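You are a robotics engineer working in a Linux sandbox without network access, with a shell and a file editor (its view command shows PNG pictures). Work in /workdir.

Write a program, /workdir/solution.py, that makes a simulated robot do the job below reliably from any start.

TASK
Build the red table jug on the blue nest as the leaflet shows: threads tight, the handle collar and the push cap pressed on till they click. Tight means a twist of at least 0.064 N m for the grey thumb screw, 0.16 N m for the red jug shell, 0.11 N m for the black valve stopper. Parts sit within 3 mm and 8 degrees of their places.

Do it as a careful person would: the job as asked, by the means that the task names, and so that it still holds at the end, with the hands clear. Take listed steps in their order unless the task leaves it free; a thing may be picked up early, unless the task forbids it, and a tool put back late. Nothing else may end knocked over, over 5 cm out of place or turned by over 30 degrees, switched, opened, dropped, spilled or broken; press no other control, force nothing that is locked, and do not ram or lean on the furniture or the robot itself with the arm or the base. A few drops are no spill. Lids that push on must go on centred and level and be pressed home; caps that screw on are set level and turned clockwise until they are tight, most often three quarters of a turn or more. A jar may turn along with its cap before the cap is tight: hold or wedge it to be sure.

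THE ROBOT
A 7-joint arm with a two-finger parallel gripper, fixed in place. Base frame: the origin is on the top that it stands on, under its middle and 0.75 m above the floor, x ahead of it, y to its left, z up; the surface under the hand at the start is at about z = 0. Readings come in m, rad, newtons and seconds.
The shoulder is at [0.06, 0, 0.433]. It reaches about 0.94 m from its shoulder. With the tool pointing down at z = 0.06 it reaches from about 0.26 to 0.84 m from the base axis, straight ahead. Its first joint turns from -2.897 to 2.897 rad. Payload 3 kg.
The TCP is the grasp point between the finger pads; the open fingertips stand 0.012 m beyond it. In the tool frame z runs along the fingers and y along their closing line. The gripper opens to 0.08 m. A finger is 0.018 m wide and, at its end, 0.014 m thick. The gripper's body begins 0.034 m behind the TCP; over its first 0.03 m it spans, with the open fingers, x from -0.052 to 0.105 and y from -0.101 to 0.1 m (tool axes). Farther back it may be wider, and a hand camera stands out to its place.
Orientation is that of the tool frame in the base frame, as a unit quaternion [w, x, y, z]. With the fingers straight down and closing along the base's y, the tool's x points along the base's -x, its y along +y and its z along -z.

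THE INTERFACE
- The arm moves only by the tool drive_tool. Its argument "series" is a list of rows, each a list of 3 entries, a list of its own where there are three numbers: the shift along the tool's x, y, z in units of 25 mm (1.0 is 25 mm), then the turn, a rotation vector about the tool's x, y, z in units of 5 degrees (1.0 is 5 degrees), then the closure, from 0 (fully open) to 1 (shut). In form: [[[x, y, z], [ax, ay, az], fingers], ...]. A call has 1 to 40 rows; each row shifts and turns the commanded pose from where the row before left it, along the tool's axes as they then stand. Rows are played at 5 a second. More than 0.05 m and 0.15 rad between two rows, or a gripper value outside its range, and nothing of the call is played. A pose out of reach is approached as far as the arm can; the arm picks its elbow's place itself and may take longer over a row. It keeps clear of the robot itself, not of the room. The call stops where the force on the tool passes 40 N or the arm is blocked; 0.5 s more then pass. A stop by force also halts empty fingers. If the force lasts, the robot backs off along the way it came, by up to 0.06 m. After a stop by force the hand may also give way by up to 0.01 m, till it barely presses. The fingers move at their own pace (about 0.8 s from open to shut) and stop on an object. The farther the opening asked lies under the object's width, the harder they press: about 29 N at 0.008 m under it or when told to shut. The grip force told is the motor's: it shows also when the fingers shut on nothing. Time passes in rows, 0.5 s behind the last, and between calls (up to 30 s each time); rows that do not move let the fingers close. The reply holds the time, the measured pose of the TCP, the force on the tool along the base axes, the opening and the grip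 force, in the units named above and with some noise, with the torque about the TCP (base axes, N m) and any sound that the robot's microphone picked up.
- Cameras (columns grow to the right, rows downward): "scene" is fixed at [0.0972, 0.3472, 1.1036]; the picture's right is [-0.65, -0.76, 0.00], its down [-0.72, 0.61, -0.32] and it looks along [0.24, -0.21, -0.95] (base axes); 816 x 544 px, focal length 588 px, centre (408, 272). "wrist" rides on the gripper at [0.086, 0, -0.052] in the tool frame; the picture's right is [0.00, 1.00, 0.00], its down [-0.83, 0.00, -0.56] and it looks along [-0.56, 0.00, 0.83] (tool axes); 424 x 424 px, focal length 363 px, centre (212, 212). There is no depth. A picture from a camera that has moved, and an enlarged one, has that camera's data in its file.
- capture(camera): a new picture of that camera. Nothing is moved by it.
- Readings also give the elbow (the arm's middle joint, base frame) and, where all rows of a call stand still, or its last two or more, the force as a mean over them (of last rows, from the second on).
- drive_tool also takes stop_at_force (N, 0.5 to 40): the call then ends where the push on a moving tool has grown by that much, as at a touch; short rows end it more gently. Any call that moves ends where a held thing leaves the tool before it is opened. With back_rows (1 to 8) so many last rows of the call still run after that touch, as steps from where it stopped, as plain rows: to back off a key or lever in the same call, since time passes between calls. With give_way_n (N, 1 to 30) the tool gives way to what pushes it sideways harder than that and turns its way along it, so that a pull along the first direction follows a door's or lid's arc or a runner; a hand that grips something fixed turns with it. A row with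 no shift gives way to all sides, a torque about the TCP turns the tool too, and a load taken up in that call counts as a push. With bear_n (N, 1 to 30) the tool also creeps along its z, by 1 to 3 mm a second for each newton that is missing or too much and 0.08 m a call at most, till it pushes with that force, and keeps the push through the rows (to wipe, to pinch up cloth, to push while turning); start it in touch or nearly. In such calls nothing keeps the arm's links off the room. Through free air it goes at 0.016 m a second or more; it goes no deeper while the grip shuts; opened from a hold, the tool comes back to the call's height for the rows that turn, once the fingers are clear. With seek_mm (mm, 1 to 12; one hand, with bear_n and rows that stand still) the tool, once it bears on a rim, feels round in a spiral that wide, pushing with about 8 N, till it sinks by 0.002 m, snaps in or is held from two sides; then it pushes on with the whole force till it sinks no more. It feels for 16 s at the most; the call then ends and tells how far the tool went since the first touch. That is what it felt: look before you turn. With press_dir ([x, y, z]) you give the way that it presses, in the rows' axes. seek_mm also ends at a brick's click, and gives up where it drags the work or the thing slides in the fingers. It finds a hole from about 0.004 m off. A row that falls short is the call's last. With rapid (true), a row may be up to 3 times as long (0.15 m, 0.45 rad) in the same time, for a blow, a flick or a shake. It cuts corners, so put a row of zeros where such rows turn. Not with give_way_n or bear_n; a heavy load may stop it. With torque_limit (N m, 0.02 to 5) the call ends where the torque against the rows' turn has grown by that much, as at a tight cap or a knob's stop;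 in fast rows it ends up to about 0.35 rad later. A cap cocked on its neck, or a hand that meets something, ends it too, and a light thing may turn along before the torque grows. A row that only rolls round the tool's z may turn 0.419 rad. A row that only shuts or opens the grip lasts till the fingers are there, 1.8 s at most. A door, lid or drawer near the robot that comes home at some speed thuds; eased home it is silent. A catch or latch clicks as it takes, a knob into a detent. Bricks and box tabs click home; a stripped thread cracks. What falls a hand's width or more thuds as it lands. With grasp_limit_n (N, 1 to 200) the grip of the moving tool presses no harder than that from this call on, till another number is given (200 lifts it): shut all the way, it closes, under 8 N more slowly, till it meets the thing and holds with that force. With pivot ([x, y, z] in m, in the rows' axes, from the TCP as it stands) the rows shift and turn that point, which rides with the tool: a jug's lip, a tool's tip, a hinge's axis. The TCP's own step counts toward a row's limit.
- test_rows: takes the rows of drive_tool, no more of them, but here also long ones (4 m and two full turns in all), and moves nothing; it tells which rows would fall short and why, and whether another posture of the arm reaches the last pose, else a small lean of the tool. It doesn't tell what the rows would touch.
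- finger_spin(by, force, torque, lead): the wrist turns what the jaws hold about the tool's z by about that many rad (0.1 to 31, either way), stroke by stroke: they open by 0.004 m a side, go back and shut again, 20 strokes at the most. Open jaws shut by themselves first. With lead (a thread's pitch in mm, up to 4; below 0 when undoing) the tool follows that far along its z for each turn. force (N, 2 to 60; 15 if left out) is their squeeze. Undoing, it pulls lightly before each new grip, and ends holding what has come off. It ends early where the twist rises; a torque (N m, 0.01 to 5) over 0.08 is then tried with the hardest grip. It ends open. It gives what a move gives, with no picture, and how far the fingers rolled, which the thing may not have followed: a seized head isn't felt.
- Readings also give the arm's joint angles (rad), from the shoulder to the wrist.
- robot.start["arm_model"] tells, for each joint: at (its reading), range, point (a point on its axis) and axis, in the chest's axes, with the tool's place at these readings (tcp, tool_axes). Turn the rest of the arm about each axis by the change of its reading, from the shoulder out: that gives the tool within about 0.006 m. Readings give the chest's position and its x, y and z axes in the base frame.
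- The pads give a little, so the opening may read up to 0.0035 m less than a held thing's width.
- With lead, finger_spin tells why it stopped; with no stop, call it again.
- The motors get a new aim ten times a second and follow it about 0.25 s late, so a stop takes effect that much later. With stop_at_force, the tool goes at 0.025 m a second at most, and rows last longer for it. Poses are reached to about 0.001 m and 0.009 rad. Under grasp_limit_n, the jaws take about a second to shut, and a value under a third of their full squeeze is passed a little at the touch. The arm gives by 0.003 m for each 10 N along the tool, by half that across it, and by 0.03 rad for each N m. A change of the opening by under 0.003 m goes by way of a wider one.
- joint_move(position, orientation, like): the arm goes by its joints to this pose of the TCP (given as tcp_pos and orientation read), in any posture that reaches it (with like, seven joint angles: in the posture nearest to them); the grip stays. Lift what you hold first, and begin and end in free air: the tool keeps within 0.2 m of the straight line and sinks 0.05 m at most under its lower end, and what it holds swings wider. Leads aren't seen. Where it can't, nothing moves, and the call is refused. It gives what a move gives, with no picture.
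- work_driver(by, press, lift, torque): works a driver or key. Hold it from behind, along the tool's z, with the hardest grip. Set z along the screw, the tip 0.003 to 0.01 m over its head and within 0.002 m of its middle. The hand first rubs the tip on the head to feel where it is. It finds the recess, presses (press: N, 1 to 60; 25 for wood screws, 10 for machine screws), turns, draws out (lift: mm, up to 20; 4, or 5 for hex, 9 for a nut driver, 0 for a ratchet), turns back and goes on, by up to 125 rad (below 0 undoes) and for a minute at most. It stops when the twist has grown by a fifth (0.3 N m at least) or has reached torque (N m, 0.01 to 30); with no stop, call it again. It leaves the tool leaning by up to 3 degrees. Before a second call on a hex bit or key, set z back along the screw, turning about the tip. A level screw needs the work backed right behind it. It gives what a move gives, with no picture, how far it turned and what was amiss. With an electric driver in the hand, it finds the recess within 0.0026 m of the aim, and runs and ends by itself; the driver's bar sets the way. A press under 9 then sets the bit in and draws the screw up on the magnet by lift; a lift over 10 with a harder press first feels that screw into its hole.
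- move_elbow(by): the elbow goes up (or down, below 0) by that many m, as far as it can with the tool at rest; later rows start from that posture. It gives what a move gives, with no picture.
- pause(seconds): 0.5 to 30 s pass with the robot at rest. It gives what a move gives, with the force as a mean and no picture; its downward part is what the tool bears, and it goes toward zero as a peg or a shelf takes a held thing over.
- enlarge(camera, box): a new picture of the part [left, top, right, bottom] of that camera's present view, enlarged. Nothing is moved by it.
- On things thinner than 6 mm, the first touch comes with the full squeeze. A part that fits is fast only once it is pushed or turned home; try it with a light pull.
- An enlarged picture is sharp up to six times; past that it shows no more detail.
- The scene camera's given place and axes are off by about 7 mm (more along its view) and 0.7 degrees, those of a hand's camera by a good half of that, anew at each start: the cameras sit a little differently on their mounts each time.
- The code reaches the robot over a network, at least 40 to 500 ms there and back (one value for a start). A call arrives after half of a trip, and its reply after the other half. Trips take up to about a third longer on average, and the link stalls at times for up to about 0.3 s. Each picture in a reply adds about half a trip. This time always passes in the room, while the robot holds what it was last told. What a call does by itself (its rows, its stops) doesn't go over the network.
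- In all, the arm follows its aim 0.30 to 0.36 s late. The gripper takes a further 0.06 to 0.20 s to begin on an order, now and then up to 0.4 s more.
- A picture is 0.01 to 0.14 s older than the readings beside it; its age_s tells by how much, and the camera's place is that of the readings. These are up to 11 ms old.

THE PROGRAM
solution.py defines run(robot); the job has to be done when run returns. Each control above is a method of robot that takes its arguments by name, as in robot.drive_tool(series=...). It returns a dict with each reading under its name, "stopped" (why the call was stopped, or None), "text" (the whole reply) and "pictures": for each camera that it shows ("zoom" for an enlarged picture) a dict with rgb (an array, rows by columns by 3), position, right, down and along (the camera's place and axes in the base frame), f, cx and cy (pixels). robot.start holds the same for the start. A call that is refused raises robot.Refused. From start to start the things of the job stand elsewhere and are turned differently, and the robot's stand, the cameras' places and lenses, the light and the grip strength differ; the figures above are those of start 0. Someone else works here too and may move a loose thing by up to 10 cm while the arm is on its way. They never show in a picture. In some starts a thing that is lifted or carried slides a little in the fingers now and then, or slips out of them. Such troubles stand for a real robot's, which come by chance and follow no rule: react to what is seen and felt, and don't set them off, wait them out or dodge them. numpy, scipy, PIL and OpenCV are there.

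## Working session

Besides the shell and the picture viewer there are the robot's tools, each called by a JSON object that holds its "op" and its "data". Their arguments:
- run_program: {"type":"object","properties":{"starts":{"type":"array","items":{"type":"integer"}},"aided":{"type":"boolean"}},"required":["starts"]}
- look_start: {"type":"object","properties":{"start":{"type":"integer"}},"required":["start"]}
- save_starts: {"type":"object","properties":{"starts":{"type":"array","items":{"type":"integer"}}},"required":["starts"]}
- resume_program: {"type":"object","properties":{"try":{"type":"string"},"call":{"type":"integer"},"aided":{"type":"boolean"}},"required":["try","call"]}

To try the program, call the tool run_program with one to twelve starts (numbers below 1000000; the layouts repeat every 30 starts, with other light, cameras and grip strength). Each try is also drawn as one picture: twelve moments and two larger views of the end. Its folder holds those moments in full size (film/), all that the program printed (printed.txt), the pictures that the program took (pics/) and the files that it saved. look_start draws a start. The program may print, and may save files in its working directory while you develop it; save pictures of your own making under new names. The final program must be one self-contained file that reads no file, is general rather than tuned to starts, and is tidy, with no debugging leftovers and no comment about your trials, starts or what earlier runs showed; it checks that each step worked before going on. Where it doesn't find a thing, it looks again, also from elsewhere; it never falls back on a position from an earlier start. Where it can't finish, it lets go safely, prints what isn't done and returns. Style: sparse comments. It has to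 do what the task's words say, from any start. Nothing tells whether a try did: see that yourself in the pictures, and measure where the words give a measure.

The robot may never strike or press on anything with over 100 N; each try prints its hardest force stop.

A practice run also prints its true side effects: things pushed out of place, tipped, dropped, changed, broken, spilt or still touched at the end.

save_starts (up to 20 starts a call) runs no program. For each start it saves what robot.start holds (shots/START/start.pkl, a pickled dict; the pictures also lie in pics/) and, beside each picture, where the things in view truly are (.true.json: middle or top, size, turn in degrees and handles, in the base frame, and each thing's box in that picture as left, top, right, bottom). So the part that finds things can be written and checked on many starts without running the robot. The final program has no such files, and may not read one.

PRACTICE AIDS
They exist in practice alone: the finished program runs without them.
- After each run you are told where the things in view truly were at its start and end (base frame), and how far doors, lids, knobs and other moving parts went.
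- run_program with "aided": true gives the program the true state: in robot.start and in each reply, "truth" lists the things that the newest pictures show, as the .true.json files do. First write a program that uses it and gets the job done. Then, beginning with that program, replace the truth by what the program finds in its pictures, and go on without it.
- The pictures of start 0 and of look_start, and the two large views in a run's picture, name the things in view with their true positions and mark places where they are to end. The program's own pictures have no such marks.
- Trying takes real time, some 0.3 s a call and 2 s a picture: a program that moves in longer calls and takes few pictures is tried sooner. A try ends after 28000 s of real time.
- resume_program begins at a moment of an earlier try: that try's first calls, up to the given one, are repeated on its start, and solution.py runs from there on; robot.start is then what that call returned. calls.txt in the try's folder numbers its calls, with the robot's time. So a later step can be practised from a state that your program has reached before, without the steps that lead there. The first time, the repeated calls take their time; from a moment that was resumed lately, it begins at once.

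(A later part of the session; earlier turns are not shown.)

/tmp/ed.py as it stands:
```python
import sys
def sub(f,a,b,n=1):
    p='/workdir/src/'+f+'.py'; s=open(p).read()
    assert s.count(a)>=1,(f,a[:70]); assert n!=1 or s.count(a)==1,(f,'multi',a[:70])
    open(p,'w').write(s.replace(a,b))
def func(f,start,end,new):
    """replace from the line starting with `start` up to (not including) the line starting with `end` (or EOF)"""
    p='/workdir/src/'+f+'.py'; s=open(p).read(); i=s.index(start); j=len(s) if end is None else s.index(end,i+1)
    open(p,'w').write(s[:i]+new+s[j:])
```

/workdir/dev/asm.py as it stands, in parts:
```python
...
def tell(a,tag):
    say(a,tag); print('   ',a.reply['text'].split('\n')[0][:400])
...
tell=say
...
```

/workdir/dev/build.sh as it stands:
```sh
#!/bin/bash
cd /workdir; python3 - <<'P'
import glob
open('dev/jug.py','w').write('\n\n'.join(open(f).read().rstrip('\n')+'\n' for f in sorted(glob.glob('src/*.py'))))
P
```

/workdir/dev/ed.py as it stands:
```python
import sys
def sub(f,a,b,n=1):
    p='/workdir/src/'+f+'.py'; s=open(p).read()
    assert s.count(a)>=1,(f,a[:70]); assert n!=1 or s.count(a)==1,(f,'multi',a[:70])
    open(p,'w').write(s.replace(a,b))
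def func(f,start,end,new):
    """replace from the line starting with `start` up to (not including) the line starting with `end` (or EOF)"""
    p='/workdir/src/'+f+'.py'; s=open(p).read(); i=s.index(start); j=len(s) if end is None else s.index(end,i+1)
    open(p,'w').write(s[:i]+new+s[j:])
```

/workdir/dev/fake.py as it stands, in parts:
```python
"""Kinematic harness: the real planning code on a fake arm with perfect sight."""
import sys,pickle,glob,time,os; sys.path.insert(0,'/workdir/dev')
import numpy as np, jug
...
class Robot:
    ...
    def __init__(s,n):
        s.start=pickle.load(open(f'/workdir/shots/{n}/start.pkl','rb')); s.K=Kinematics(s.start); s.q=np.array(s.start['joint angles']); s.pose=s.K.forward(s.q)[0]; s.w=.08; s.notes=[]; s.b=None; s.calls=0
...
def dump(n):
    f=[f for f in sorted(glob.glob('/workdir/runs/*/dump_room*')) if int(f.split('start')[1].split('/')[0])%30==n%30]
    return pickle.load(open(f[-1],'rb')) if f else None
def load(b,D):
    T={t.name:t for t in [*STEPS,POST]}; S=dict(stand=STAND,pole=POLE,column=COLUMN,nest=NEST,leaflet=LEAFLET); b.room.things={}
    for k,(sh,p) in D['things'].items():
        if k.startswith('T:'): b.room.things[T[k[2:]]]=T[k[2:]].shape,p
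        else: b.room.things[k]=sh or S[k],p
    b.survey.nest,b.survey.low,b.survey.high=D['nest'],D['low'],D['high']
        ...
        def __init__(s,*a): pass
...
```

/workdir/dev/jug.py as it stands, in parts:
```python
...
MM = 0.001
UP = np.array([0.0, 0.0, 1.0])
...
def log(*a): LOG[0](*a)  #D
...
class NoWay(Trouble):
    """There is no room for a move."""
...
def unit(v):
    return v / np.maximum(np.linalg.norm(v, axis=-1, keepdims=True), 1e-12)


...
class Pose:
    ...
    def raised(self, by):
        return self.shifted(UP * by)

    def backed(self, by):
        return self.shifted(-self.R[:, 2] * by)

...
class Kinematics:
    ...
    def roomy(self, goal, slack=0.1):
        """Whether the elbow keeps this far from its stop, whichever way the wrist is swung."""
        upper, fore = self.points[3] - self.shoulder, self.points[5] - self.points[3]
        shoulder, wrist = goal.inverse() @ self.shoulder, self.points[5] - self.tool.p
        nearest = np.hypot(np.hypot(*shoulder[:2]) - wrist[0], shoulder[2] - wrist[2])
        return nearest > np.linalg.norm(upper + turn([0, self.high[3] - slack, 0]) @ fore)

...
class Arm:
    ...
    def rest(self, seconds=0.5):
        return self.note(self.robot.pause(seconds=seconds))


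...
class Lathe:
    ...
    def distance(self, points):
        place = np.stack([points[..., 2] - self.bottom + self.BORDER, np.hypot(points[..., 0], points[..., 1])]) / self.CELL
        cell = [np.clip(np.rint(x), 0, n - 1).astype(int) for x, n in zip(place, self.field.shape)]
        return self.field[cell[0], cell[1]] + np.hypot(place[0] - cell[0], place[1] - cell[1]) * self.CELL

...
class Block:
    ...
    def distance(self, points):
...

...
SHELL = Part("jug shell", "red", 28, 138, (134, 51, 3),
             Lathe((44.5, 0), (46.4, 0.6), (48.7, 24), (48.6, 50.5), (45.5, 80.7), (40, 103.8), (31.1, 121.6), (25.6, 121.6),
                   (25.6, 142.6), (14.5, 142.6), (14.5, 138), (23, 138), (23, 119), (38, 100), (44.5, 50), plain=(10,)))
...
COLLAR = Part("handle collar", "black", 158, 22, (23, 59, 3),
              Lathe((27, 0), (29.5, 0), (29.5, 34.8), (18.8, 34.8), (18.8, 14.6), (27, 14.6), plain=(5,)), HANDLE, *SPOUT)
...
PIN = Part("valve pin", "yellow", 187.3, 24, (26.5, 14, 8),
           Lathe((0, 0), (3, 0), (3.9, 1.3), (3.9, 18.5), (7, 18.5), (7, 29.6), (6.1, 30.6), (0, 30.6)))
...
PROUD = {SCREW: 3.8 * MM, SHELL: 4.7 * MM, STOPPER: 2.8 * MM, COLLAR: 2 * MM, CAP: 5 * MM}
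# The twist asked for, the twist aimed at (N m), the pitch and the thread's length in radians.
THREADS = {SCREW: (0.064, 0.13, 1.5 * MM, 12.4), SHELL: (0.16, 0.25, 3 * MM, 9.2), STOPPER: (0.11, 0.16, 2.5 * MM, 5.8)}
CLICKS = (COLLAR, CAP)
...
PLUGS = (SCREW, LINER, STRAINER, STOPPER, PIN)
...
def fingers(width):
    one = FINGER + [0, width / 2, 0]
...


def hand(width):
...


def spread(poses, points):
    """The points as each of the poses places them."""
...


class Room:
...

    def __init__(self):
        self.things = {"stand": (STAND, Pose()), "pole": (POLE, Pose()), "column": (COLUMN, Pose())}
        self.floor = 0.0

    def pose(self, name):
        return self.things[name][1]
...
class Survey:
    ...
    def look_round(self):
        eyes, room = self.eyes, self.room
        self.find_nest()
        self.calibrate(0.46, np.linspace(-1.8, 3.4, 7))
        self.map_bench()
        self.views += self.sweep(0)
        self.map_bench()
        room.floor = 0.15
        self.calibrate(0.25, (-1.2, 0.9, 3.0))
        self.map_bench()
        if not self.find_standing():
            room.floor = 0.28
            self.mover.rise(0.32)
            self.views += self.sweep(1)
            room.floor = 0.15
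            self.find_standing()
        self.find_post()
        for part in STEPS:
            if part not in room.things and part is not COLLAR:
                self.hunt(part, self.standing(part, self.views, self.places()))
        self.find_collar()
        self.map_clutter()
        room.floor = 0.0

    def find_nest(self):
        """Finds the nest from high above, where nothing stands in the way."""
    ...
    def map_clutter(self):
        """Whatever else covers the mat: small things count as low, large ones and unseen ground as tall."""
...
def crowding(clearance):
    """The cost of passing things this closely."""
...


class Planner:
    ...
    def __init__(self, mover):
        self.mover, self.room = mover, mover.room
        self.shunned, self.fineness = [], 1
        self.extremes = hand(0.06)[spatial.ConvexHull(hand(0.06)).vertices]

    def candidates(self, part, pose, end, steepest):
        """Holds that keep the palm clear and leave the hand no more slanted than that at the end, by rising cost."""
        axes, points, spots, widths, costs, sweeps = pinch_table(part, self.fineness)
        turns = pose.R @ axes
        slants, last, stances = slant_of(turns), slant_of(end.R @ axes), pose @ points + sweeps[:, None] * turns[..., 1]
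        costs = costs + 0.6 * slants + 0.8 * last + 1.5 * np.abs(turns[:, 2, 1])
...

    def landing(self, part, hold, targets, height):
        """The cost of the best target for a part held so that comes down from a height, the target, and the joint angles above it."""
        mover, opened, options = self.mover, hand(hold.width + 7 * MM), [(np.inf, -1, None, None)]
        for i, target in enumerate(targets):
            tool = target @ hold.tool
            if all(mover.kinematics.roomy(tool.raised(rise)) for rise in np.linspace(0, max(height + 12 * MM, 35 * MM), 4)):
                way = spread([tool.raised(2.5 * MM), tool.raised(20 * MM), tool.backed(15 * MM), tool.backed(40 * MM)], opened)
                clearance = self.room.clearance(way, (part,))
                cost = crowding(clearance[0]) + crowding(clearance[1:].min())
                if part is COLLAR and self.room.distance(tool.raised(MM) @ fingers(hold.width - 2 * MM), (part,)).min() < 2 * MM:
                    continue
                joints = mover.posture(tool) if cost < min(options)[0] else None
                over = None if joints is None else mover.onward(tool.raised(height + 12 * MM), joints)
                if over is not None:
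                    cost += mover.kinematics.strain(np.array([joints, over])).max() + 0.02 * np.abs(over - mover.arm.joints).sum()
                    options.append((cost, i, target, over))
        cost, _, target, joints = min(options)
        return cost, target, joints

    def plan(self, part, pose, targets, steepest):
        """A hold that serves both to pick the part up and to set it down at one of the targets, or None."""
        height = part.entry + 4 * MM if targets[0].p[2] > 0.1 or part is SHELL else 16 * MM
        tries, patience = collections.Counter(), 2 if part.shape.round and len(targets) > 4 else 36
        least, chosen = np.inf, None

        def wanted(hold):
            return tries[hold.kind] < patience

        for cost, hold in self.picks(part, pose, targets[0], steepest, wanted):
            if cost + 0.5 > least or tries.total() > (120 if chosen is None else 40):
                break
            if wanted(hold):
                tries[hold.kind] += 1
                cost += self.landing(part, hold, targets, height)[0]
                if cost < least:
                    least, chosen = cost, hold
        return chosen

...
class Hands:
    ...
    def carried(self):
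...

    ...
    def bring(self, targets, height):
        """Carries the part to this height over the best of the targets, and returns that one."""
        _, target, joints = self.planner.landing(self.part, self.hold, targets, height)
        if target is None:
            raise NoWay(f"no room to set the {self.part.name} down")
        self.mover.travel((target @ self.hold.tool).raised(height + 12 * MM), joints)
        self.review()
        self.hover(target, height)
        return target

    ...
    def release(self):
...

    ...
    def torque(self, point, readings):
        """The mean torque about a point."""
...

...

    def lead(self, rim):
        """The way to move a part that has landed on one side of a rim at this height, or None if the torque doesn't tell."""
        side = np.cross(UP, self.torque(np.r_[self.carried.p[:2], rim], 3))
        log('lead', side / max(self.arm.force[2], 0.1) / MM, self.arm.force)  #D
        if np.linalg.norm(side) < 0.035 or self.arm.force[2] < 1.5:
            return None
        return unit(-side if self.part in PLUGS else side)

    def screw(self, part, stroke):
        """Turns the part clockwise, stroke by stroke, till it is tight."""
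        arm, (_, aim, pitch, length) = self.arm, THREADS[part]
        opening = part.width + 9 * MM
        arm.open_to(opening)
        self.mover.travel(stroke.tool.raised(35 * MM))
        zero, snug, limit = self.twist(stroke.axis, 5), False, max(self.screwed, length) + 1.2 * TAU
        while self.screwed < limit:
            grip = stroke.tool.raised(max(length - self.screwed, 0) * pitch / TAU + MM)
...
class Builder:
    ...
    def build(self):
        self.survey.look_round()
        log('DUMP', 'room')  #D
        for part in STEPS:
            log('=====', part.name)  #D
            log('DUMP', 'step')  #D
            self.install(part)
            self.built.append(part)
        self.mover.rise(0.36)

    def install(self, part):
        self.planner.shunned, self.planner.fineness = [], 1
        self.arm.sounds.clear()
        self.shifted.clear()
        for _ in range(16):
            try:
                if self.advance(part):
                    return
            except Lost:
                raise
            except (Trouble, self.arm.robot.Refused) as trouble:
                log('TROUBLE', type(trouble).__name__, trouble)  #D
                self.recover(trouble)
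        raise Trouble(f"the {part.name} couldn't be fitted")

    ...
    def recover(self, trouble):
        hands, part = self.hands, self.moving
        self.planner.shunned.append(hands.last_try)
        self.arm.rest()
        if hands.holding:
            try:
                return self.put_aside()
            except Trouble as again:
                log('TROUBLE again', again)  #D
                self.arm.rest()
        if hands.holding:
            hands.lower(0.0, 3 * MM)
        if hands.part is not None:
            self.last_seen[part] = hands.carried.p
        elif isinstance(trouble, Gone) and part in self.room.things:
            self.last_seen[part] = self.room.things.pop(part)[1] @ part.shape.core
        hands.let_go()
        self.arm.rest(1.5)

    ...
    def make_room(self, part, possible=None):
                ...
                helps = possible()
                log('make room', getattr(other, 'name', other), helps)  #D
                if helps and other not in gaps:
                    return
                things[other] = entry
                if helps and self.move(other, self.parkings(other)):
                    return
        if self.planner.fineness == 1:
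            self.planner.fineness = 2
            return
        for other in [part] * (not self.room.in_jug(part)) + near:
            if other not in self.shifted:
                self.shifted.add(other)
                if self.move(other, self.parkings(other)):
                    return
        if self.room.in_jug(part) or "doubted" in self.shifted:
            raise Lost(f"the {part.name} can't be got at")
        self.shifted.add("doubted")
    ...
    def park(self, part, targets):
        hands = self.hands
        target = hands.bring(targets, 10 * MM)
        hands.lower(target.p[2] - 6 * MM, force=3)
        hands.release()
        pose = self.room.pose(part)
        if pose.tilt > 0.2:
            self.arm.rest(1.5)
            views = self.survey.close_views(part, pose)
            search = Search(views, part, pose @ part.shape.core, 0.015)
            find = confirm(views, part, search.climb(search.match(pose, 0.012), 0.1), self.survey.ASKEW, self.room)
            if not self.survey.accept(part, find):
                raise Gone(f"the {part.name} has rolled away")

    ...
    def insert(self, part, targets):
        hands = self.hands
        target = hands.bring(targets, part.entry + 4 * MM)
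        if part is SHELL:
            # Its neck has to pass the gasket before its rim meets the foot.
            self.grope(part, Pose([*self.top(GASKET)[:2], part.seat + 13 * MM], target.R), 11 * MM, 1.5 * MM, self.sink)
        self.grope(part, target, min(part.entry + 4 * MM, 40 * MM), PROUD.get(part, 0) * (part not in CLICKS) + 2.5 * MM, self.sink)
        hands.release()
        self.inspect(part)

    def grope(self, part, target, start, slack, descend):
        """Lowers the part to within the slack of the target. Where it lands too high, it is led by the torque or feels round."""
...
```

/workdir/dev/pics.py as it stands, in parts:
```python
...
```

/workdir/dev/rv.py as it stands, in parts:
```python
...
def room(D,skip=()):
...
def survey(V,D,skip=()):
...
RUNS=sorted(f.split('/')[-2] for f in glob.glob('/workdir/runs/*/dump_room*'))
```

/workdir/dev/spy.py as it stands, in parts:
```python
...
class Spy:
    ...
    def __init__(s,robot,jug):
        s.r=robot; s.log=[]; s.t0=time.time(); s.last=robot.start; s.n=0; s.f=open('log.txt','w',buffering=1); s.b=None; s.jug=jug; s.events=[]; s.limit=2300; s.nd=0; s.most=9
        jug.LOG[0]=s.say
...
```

```bash
cd /workdir; cat > /tmp/e3.py <<'E'
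import sys; sys.path.insert(0,'/workdir/dev')
from ed import *
sub('d_parts','''# The twist asked for,''','''# How far a part is left to drop, as the fingertips can't follow it all the way.
DROPS = {PIN: 2.4 * MM}
# The twist asked for,''')
sub('i_grasp','''    def landing(self, part, hold, targets, height):
        """The cost of the best target for a part held so that comes down from a height, the target, and the joint angles above it."""
''','''    def landing(self, part, hold, targets, height, grace=0.0):
        """The cost of the best target for a part held so that comes down from a height, the target, and the joint angles above it.
        The grace is how much nearer than planned the hand may pass things."""
''')
sub('i_grasp','''            if all(mover.kinematics.roomy(tool.raised(rise)) for rise in np.linspace(0, max(height + 12 * MM, 35 * MM), 4)):
                way = spread([tool.raised(2.5 * MM), tool.raised(20 * MM), tool.backed(15 * MM), tool.backed(40 * MM)], opened)
                clearance = self.room.clearance(way, (part,))
                cost = crowding(clearance[0]) + crowding(clearance[1:].min())
                if part is COLLAR and self.room.distance(tool.raised(MM) @ fingers(hold.width - 2 * MM), (part,)).min() < 2 * MM:
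''','''            if all(mover.kinematics.roomy(tool.raised(rise)) for rise in np.linspace(0, max(height + 12 * MM, 35 * MM), 4)):
                way = [tool.raised(2.5 * MM + DROPS.get(part, 0)), tool.raised(20 * MM), tool.backed(15 * MM), tool.backed(40 * MM)]
                clearance = self.room.clearance(spread(way, opened), (part,)) + grace
                cost = crowding(clearance[0]) + crowding(clearance[1:].min())
                if part is COLLAR and self.room.distance(tool.raised(MM) @ fingers(hold.width - 2 * MM), (part,)).min() + grace < 2 * MM:
''')
sub('j_hands','''        _, target, joints = self.planner.landing(self.part, self.hold, targets, height)
        if target is None:
            raise NoWay(f"no room to set the {self.part.name} down")
''','''        for grace in (0, 2 * MM):
            _, target, joints = self.planner.landing(self.part, self.hold, targets, height, grace)
            if target is not None:
                break
        else:
            raise NoWay(f"no room to set the {self.part.name} down")
''')
sub('k_build','''        self.grope(part, target, min(part.entry + 4 * MM, 40 * MM), PROUD.get(part, 0) * (part not in CLICKS) + 2.5 * MM, self.sink)
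''','''        slack = 2.5 * MM + PROUD.get(part, 0) * (part not in CLICKS) + DROPS.get(part, 0)
        self.grope(part, target, min(part.entry + 4 * MM, 40 * MM), slack, self.sink)
''')
sub('i_grasp','''        self.shunned, self.fineness = [], 1
        self.extremes = hand(0.06)[spatial.ConvexHull(hand(0.06)).vertices]
''','''        self.extremes = hand(0.06)[spatial.ConvexHull(hand(0.06)).vertices]
        self.reset()

    def reset(self):
        """shunned: the tool's axes in holds that failed. choosy: whether the collar's handle, on which it swings, is no hold for fitting it."""
        self.shunned, self.fineness, self.choosy = [], 1, True
''')
sub('i_grasp','''        height = part.entry + 4 * MM if targets[0].p[2] > 0.1 or part is SHELL else 16 * MM
''','''        fitting = targets[0].p[2] > 0.1 or part is SHELL
        height = part.entry + 4 * MM if fitting else 16 * MM
''')
sub('i_grasp','''            return tries[hold.kind] < patience
''','''            return tries[hold.kind] < patience and (hold.width == part.width or not (fitting and self.choosy))
''')
sub('i_grasp','''            self.planner.fineness''','''            self.planner.fineness''') if 0 else None
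sub('k_build','''        self.planner.shunned, self.planner.fineness = [], 1
''','''        self.planner.reset()
''')
sub('k_build','''            self.planner.fineness = 2
''','''            self.planner.fineness, self.planner.choosy = 2, False
''')
sub('k_build','''        hands.release()
        pose = self.room.pose(part)
        if pose.tilt > 0.2:
''','''        hands.release()
        self.planner.choosy &= part is not COLLAR
        pose = self.room.pose(part)
        if pose.tilt > 0.2:
''')
func('j_hands','    def lead(','    def screw(','''    def lead(self, rim):
        """The way to move a part that has landed on one side of a rim at this height, or None if torque and force don't tell."""
        side = np.cross(UP, self.torque(np.r_[self.carried.p[:2], rim], 3)) * (-1 if self.part in PLUGS else 1)
        push = self.arm.force * [1, 1, 0]
        log('lead', side / max(self.arm.force[2], 0.1) / MM, self.arm.force)  #D
        way = unit(side) * (np.linalg.norm(side) > 0.035) + unit(push) * (np.linalg.norm(push) > 1.2)
        return unit(way) if np.linalg.norm(way) > 0.7 and self.arm.force[2] > 1.5 else None

''')
sub('k_build','''        self.survey.look_round()
        log('DUMP', 'room')  #D
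''','''        for tries_left in (2, 1, 0):
            try:
                self.survey.look_round()
                break
            except (Trouble, self.arm.robot.Refused) as trouble:
                log('TROUBLE', type(trouble).__name__, trouble)  #D
                if not tries_left:
                    raise trouble
                self.arm.rest()
        log('DUMP', 'room')  #D
''')
sub('e_plan','''    def __init__(self):
        self.things = {"stand"''','''    def __init__(self):
        self.forget()

    def forget(self):
        self.things = {"stand"''')
sub('h_survey','''        eyes, room = self.eyes, self.room
        self.find_nest()
''','''        room, self.views = self.room, []
        room.forget()
        self.find_nest()
''')
E
python3 /tmp/e3.py; sed -i 's/s.limit=2300/s.limit=3200/' dev/spy.py; bash dev/build.sh; python3 -c "import solution"; cat dev/fake.py | head -120; cat dev/again.py | grep -n "planner\|shunned"
```

```text
"""Kinematic harness: the real planning code on a fake arm with perfect sight."""
import sys,pickle,glob,time,os; sys.path.insert(0,'/workdir/dev')
import numpy as np, jug
from jug import *
np.set_printoptions(precision=2,suppress=True,linewidth=200)
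from spy import fmt
LAY=pickle.load(open('/workdir/dev/layouts.pkl','rb')); BY={p.name.split()[-1]:p for p in STEPS}
BENCH={}
class Robot:
    class Refused(Exception): pass
    def __init__(s,n):
        s.start=pickle.load(open(f'/workdir/shots/{n}/start.pkl','rb')); s.K=Kinematics(s.start); s.q=np.array(s.start['joint angles']); s.pose=s.K.forward(s.q)[0]; s.w=.08; s.notes=[]; s.b=None; s.calls=0
    def reply(s):
        s.calls+=1; x,y,z,w=Rotation.from_matrix(s.pose.R).as_quat()
        return {'tcp_pos':s.pose.p,'orientation':[w,x,y,z],'joint angles':s.q,'grip_width':s.w,'wrist_force':[0,0,0],'torque':[0,0,0],'stopped':None}
    def drive_tool(s,series,**k):
        for sh,ro,c in series:
            s.pose=s.pose@Pose(np.array(sh)*.025,turn(np.radians(np.array(ro)*5))); s.w=.08*(1-c) if c<1 else s.grip
            if any(sh) or any(ro):
                o=s.K.postures(s.pose); o=o[((o>s.K.low)&(o<s.K.high)).all(1)]
                if not len(o) or np.abs(o-s.q).max(1).min()>.6: s.notes.append(f'unreachable {fmt(s.pose.p/MM)}'); continue
                s.q=o[np.argmin(((o-s.q)**2).sum(1)+.03*np.minimum(s.K.strain(o),3))]
        return s.reply()
    def joint_move(s,position,orientation,like):
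        w,x,y,z=orientation; s.pose=Pose(position,Rotation.from_quat([x,y,z,w]).as_matrix()); s.q=np.array(like); return s.reply()
    def pause(s,seconds): return s.reply()
def dump(n):
    f=[f for f in sorted(glob.glob('/workdir/runs/*/dump_room*')) if int(f.split('start')[1].split('/')[0])%30==n%30]
    return pickle.load(open(f[-1],'rb')) if f else None
def load(b,D):
    T={t.name:t for t in [*STEPS,POST]}; S=dict(stand=STAND,pole=POLE,column=COLUMN,nest=NEST,leaflet=LEAFLET); b.room.things={}
    for k,(sh,p) in D['things'].items():
        if k.startswith('T:'): b.room.things[T[k[2:]]]=T[k[2:]].shape,p
        else: b.room.things[k]=sh or S[k],p
    b.survey.nest,b.survey.low,b.survey.high=D['nest'],D['low'],D['high']
def make(n):
    r=Robot(n); b=Builder(r); r.b=b; D=dump(n)
    if D:
        load(b,D)
        for k,p in BY.items():
            if p not in b.room.things: b.room.things[p]=p.shape,Pose(np.array(LAY[n][k]['centre'])*[1,1,0]) if k!='collar' else b.room.pose(POST)@Pose([-.004,-.0015,.0814],yawed(np.pi))
        return b
    D=dump(0); load(b,D); L=LAY[n]; V=[View(r.start['pictures'][c]) for c in('scene','wrist')]
    yaw=np.radians(round(L['leaflet']['yaw']/45)*45) if 'leaflet' in L else np.radians(BENCH.get(n,-135)); nest=Pose(spot_nest(V)[0],yawed(yaw)); move=nest@D['nest'].inverse(); T=b.room.things
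    for k in('nest','walls','clutter',POST): T[k]=T[k][0],move@T[k][1]
    T.pop('tall',None); b.survey.nest=nest; T['camera']=T['camera'][0],V[0].camera
    T['leaflet']=(LEAFLET,move@T['leaflet'][1]) if 'leaflet' not in L else (LEAFLET,Pose(np.array(L['leaflet']['centre'])*[1,1,0],yawed(np.radians(L['leaflet']['yaw'])))@Pose([0,-.096,0]))
    for k,p in BY.items():
        if k!='collar': T[p]=p.shape,Pose(np.array(L[k]['centre'])*[1,1,0],yawed(np.radians(L[k]['yaw'])))
    T[COLLAR]=COLLAR.shape,T[POST][1]@Pose([-.004,-.0015,.0814],yawed(np.pi))
    return b
def patch():
    Eyes.shoot=lambda s,*a:__import__("types").SimpleNamespace(camera=Pose()); jug.refit=lambda v,sh,pose,*a,**k:(pose,.6); jug.as_seen=lambda *a:None; jug.squared=lambda v,p,a:p
    pick=Hands.pick
    def pick2(s,part,hold): s.arm.robot.grip=hold.width; pick(s,part,hold)
    Hands.pick=pick2
    def lower(s,height,step=0,force=0):
        p=s.part; c=s.carried; on=np.linalg.norm((c.p-s.room.pose('nest').p)[:2])<.01
        rest=p.seat+PROUD.get(p,0)*(p not in CLICKS) if on else c.p[2]-(c@p.shape.surface[0])[:,2].min()
        s.arm.glide(s.arm.pose.raised(max(height,rest)-c.p[2])); return True
    Hands.lower=lower
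    def bear(s,force,rows=None,**k):
        if rows: s.arm.drive(rows); return {'stopped':'x'}
        if s.part in CLICKS: s.arm.sounds.append('snap')
    Hands.bear=bear; Hands.tighten=lambda *a:(True,False)
    screw=Hands.screw
    def screw2(s,part,stroke): s.arm.robot.grip=part.width; screw(s,part,stroke)
    Hands.screw=screw2
    class S:
        def __init__(s,*a): pass
        def match(s,p,*a): return Find(.5,p)
        def climb(s,f,*a): return f
    jug.Search=S; jug.confirm=lambda v,part,f,*a:Find(2,f.pose)
    ins=Builder.inspect
    def inspect(s,part):
        p=s.room.pose(part); ins(s,part); s.room.put(part,p)
    Builder.inspect=inspect
    def relocate(s,part,near): raise Lost('relocate '+part.name)
    Survey.relocate=relocate
def go(n,verbose=False):
    b=make(n); ev=[]; t0=time.process_time()
    def say(*a):
        if verbose and a[0] not in('held','grip','sight','touch','inspect','DUMP','stroke','foot'): print(*map(fmt,a),flush=True)
        if a[0]=='move' and (a[2]!='insert' or max(a[4],a[5])>.3): ev.append(f"{a[1].split()[-1]}:{a[2][:4]}{a[4]:.1f}/{a[5]:.1f}")
        if a[0]=='wriggle': ev.append(f'wr{a[1]}/{a[2]}')
        if a[0]=='arc' and (a[1]<3 or a[2]>.1): ev.append(f'arc{a[1]:.1f}/{a[2]:.1f}')
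        if a[0].startswith('TROUBLE'): ev.append('!'+str(a[-1]))
        if len(ev)>20 or time.process_time()-t0>300: raise Lost('too much')
    jug.LOG[0]=say; end='ok'
    try:
        b.mover.rise(.34); b.room.floor=.28; n0=b.survey.nest.p+.012*UP
        c=[len(b.eyes.orbit(n0,.46,np.linspace(-1.8,3.4,7),skip=('nest',))),len(b.survey.sweep(0))]; b.room.floor=.15
        c+=[len(b.eyes.orbit(n0,.25,np.array((-1.2,.9,3.0)),skip=('nest',))),len(b.survey.close_views(COLLAR,b.room.pose(COLLAR)))]; b.room.floor=0; ev.append(str(c).replace(' ','')+f'{time.process_time()-t0:.0f}s'); part=FOOT
        for part in STEPS: b.install(part); b.built.append(part)
        b.mover.rise(.36)
    except Trouble as e: end=f'FAIL {part.name}: {e}'
    print(n,'D' if dump(n) else '',f'r{np.linalg.norm(b.survey.nest.p):.2f} {time.process_time()-t0:.0f}s',end,' '.join(ev)[:330],b.arm.robot.notes[:2] or'',flush=True); return b
if __name__=='__main__':
    patch()
    for n in sys.argv[1:]: go(int(n),len(sys.argv)==2)
```

```bash
cd /workdir; cat > /tmp/tall.py <<'E'
import sys; sys.path.insert(0,'/workdir/dev')
from rv import *
last={int(r.split('start')[1])%30:r for r in RUNS}; T={}
for n,run in last.items():
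    V,D,L=load(run); s=survey(V,D,('clutter','tall')); s.map_clutter(); T[n]=s.room.things.get('tall')
pickle.dump(T,open('/workdir/dev/tall.pkl','wb')); print(sorted(T))
E
python3 /tmp/tall.py; python3 - <<'E'
p='/workdir/dev/fake.py'; s=open(p).read()
s=s.replace("        load(b,D)\n        for k,p in BY","        load(b,D); b.room.things['tall']=pickle.load(open('/workdir/dev/tall.pkl','rb'))[n%30]\n        for k,p in BY")
open(p,'w').write(s)
E
(OMP_NUM_THREADS=1 python3 dev/fake.py $(seq 0 2 28) > /tmp/fa.txt 2>&1 &) ; (OMP_NUM_THREADS=1 python3 dev/fake.py $(seq 1 2 29) > /tmp/fb.txt 2>&1 &) ; sleep 400; cat /tmp/fa.txt /tmp/fb.txt | cut -c1-330
```

```text
[0, 1, 2, 3, 4, 5, 6, 7, 8, 9, 10, 11, 12, 13, 14, 15, 16, 17, 18, 19, 20, 21, 22, 23, 24, 25, 26, 27, 28, 29]
0 D r0.45 66s ok [7,14,3,4]2s ring:inse0.4/0.4 pin:inse0.4/0.4 
2 D r0.47 54s ok [7,14,3,4]2s 
4 D r0.42 78s ok [7,13,3,4]1s ring:inse0.4/0.4 strainer:inse0.4/0.4 collar:rest0.5/1.2 pin:inse0.4/0.4 
6 D r0.36 57s ok [7,13,3,4]4s arc2.2/0.2 ring:inse0.6/0.6 collar:park0.2/0.2 collar:rest0.0/1.6 
8 D r0.40 39s ok [7,13,3,4]3s collar:rest0.2/1.6 stopper:inse0.6/0.6 cap:inse0.4/0.4 ['unreachable [180.9  161.88 186.93]']
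10 D r0.41 70s ok [7,13,3,4]1s collar:rest0.2/1.6 pin:inse0.4/0.4 wr1/14 wr11/2 
1 D r0.45 63s ok [7,14,3,4]2s ring:inse0.4/0.4 collar:rest0.0/1.6 stopper:inse0.4/0.4 pin:inse0.4/0.4 
3 D r0.40 63s ok [7,13,3,3]2s collar:park0.5/0.6 collar:rest0.0/1.6 
5 D r0.34 57s ok [7,13,3,4]2s arc1.9/0.2 ring:park0.6/0.6 liner:inse0.4/0.4 gasket:inse0.4/0.4 shell:inse0.4/0.4 arc1.8/0.4 ring:inse0.4/0.4 strainer:inse0.6/0.6 collar:rest0.1/1.6 collar:inse0.4/0.4 stopper:inse0.4/0.4 arc1.8/0.4 pin:inse0.4/0.4 cap:inse0.4/0.4 ['unreachable [349.89  64.55 180.09]', 'unreachable [333.96  43.85 
7 D r0.41 53s ok [7,13,3,4]1s collar:park0.1/0.3 collar:rest0.0/1.6 pin:inse0.4/0.4 cap:inse0.6/0.6 
9 D r0.51 48s ok [7,14,3,4]1s arc1.8/0.0 cushion:inse0.4/0.4 collar:park1.0/0.7 collar:rest0.0/1.6 cap:inse0.4/0.4 ['unreachable [321.47 196.73 125.33]', 'unreachable [507.64 201.88 170.  ]']
11 D r0.40 31s ok [7,13,3,4]1s ring:inse0.4/0.4 stopper:inse0.4/0.4 
13 D r0.51 55s ok [7,14,3,4]2s collar:rest0.5/1.6 pin:inse0.6/0.6 cap:inse0.4/0.4 ['unreachable [238.85 498.16 170.  ]', 'unreachable [238.85 498.16 197.5 ]']
```

```bash
cd /workdir; cat > dev/final.py <<'E'
"""Strips the development lines from dev/jug.py -> dev/tidy.py and checks it."""
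import ast,re,builtins
s=open('/workdir/dev/jug.py').read()
s=''.join(l for l in s.splitlines(True) if not l.rstrip().endswith('#D'))
s=s.replace('except Trouble as again:','except Trouble:')
s=re.sub(r'\n{4,}','\n\n\n',s)
open('/workdir/dev/tidy.py','w').write(s)
t=ast.parse(s)
names=[n.id for n in ast.walk(t) if isinstance(n,ast.Name) and isinstance(n.ctx,ast.Load)]+[n.attr for n in ast.walk(t) if isinstance(n,ast.Attribute) and isinstance(n.ctx,ast.Load)]
for n in ast.walk(t):
    if isinstance(n,(ast.FunctionDef,ast.ClassDef)) and n.name not in names and not n.name.startswith('__') and n.name!='run': print('unused def',n.name)
    if isinstance(n,ast.FunctionDef):
        loads={m.id for m in ast.walk(n) if isinstance(m,ast.Name) and isinstance(m.ctx,ast.Load)}
        for m in ast.walk(n):
            if isinstance(m,ast.Name) and isinstance(m.ctx,ast.Store) and m.id not in loads and m.id!='_': print('unused var',n.name,m.id)
            if isinstance(m,ast.ExceptHandler) and m.name and m.name not in loads: print('unused as',n.name,m.name)
        for a in n.args.args:
            if a.arg not in loads and a.arg!='self': print('unused arg',n.name,a.arg)
    if isinstance(n,ast.Attribute) and isinstance(n.ctx,ast.Store) and n.attr not in names: print('unused attr',n.attr)
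for n in t.body:
    for m in ast.walk(n) if isinstance(n,ast.Assign) else ():
        if isinstance(m,ast.Name) and isinstance(m.ctx,ast.Store) and m.id not in names: print('unused global',m.id)
    for a in n.names if isinstance(n,(ast.Import,ast.ImportFrom)) else ():
        if (a.asname or a.name) not in names: print('unused import',a.name)
print('log' in names,len(s.splitlines()),'lines; longest',max(map(len,s.splitlines())))
E
python3 dev/final.py; cat dev/build.sh; sleep 420; cat /tmp/fa.txt /tmp/fb.txt | cut -c1-300 | sort -n | tail -17
```

```text
unused arg edges eye
unused arg ease part
True 2369 lines; longest 153
#!/bin/bash
cd /workdir; python3 - <<'P'
import glob
open('dev/jug.py','w').write('\n\n'.join(open(f).read().rstrip('\n')+'\n' for f in sorted(glob.glob('src/*.py'))))
P
7 D r0.41 53s ok [7,13,3,4]1s collar:park0.1/0.3 collar:rest0.0/1.6 pin:inse0.4/0.4 cap:inse0.6/0.6 
8 D r0.40 39s ok [7,13,3,4]3s collar:rest0.2/1.6 stopper:inse0.6/0.6 cap:inse0.4/0.4 ['unreachable [180.9  161.88 186.93]']
9 D r0.51 48s ok [7,14,3,4]1s arc1.8/0.0 cushion:inse0.4/0.4 collar:park1.0/0.7 collar:rest0.0/1.6 cap:inse0.4/0.4 ['unreachable [321.47 196.73 125.33]', 'unreachable [507.64 201.88 170.  ]']
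10 D r0.41 70s ok [7,13,3,4]1s collar:rest0.2/1.6 pin:inse0.4/0.4 wr1/14 wr11/2 
11 D r0.40 31s ok [7,13,3,4]1s ring:inse0.4/0.4 stopper:inse0.4/0.4 
12 D r0.38 39s ok [7,12,3,4]2s strainer:inse0.6/0.6 collar:rest0.4/0.4 stopper:inse0.6/0.6 
13 D r0.51 55s ok [7,14,3,4]2s collar:rest0.5/1.6 pin:inse0.6/0.6 cap:inse0.4/0.4 ['unreachable [238.85 498.16 170.  ]', 'unreachable [238.85 498.16 197.5 ]']
14 D r0.47 96s ok [7,14,3,4]2s cushion:inse0.4/0.4 wr7/1 ['unreachable [326.44 222.53 173.25]', 'unreachable [326.44 222.53 137.  ]']
15 D r0.42 77s ok [7,13,3,4]1s collar:park0.1/0.1 collar:rest0.0/1.6 pin:inse0.4/0.4 cap:inse0.4/0.4 ['unreachable [ 438.5  -259.55  276.24]']
16 D r0.47 50s ok [7,14,3,4]2s collar:rest0.1/1.6 ['unreachable [391.29 -53.34 183.67]', 'unreachable [391.29 -53.34 217.83]']
17 D r0.51 125s ok [7,14,3,4]2s arc1.3/0.0 liner:inse0.4/0.4 collar:park1.2/0.4 collar:rest0.0/1.6 ['unreachable [ 444.6  -131.17  326.72]', 'unreachable [506.83 201.51 170.  ]']
18 D r0.45 101s ok [7,14,3,4]2s stopper:park0.6/0.6 ring:inse0.4/0.4 collar:rest0.1/1.6 pin:inse0.6/0.6 
19 D r0.45 38s ok [7,14,3,4]2s arc2.0/0.0 shell:inse0.4/0.4 collar:rest0.4/1.2 
20 D r0.49 33s ok [7,14,3,4]1s collar:rest0.1/1.6 cap:inse0.4/0.4 
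21 D r0.42 39s ok [7,13,3,4]1s foot:inse0.4/0.4 ring:inse0.6/0.6 collar:rest0.0/1.6 pin:inse0.4/0.4 
22 D r0.53 28s ok [7,14,3,4]1s arc2.0/0.0 shell:inse0.6/0.6 collar:rest0.3/0.8 
23 D r0.45 46s ok [7,14,3,4]2s collar:park0.1/0.1 collar:rest0.0/1.6 stopper:inse0.6/0.6 
```

```bash
cd /workdir; grep -n "log" dev/tidy.py | head; sleep 150; cat /tmp/fa.txt /tmp/fb.txt | cut -c1-300 | sort -n | tail -6; cat solution.py
```

```text
470:TONES = np.log(np.arange(256, dtype=np.float32) + 20)
1151:        whole, body = (cv2.morphologyEx(mask, cv2.MORPH_CLOSE, np.ones((3, 3))) for mask in (whole, body))
1536:        tall = cv2.morphologyEx(np.uint8(taken | unseen), cv2.MORPH_OPEN, np.uint8(disc(0.045, cell) > 0)) > 0
24 D r0.45 38s ok [7,13,3,4]2s collar:rest0.0/1.6 stopper:inse0.4/0.4 pin:inse0.8/0.8 cap:inse0.4/0.4 
25 D r0.45 45s ok [7,13,3,4]2s collar:rest0.1/1.6 stopper:inse0.4/0.4 
26 D r0.45 59s ok [7,14,3,4]1s collar:park0.5/1.0 shell:park0.0/0.0 cushion:inse0.4/0.4 collar:rest0.0/1.6 
27 D r0.51 40s ok [7,14,3,4]1s liner:inse0.6/0.6 collar:park0.4/0.4 collar:rest0.0/1.6 ['unreachable [506.58 200.29 170.  ]', 'unreachable [517.05 205.43 170.  ]']
28 D r0.35 35s ok [7,13,3,4]1s ring:park0.8/0.8 arc1.5/0.2 collar:inse0.4/0.4 stopper:inse0.4/0.4 arc1.5/0.2 
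29 D r0.50 43s ok [7,14,3,4]1s liner:inse0.4/0.4 shell:inse0.4/0.4 cap:inse0.6/0.6 wr2/14 
import sys; sys.path.insert(0,'/workdir/dev')
import spy, jug
def run(robot): spy.go(robot,jug)
```

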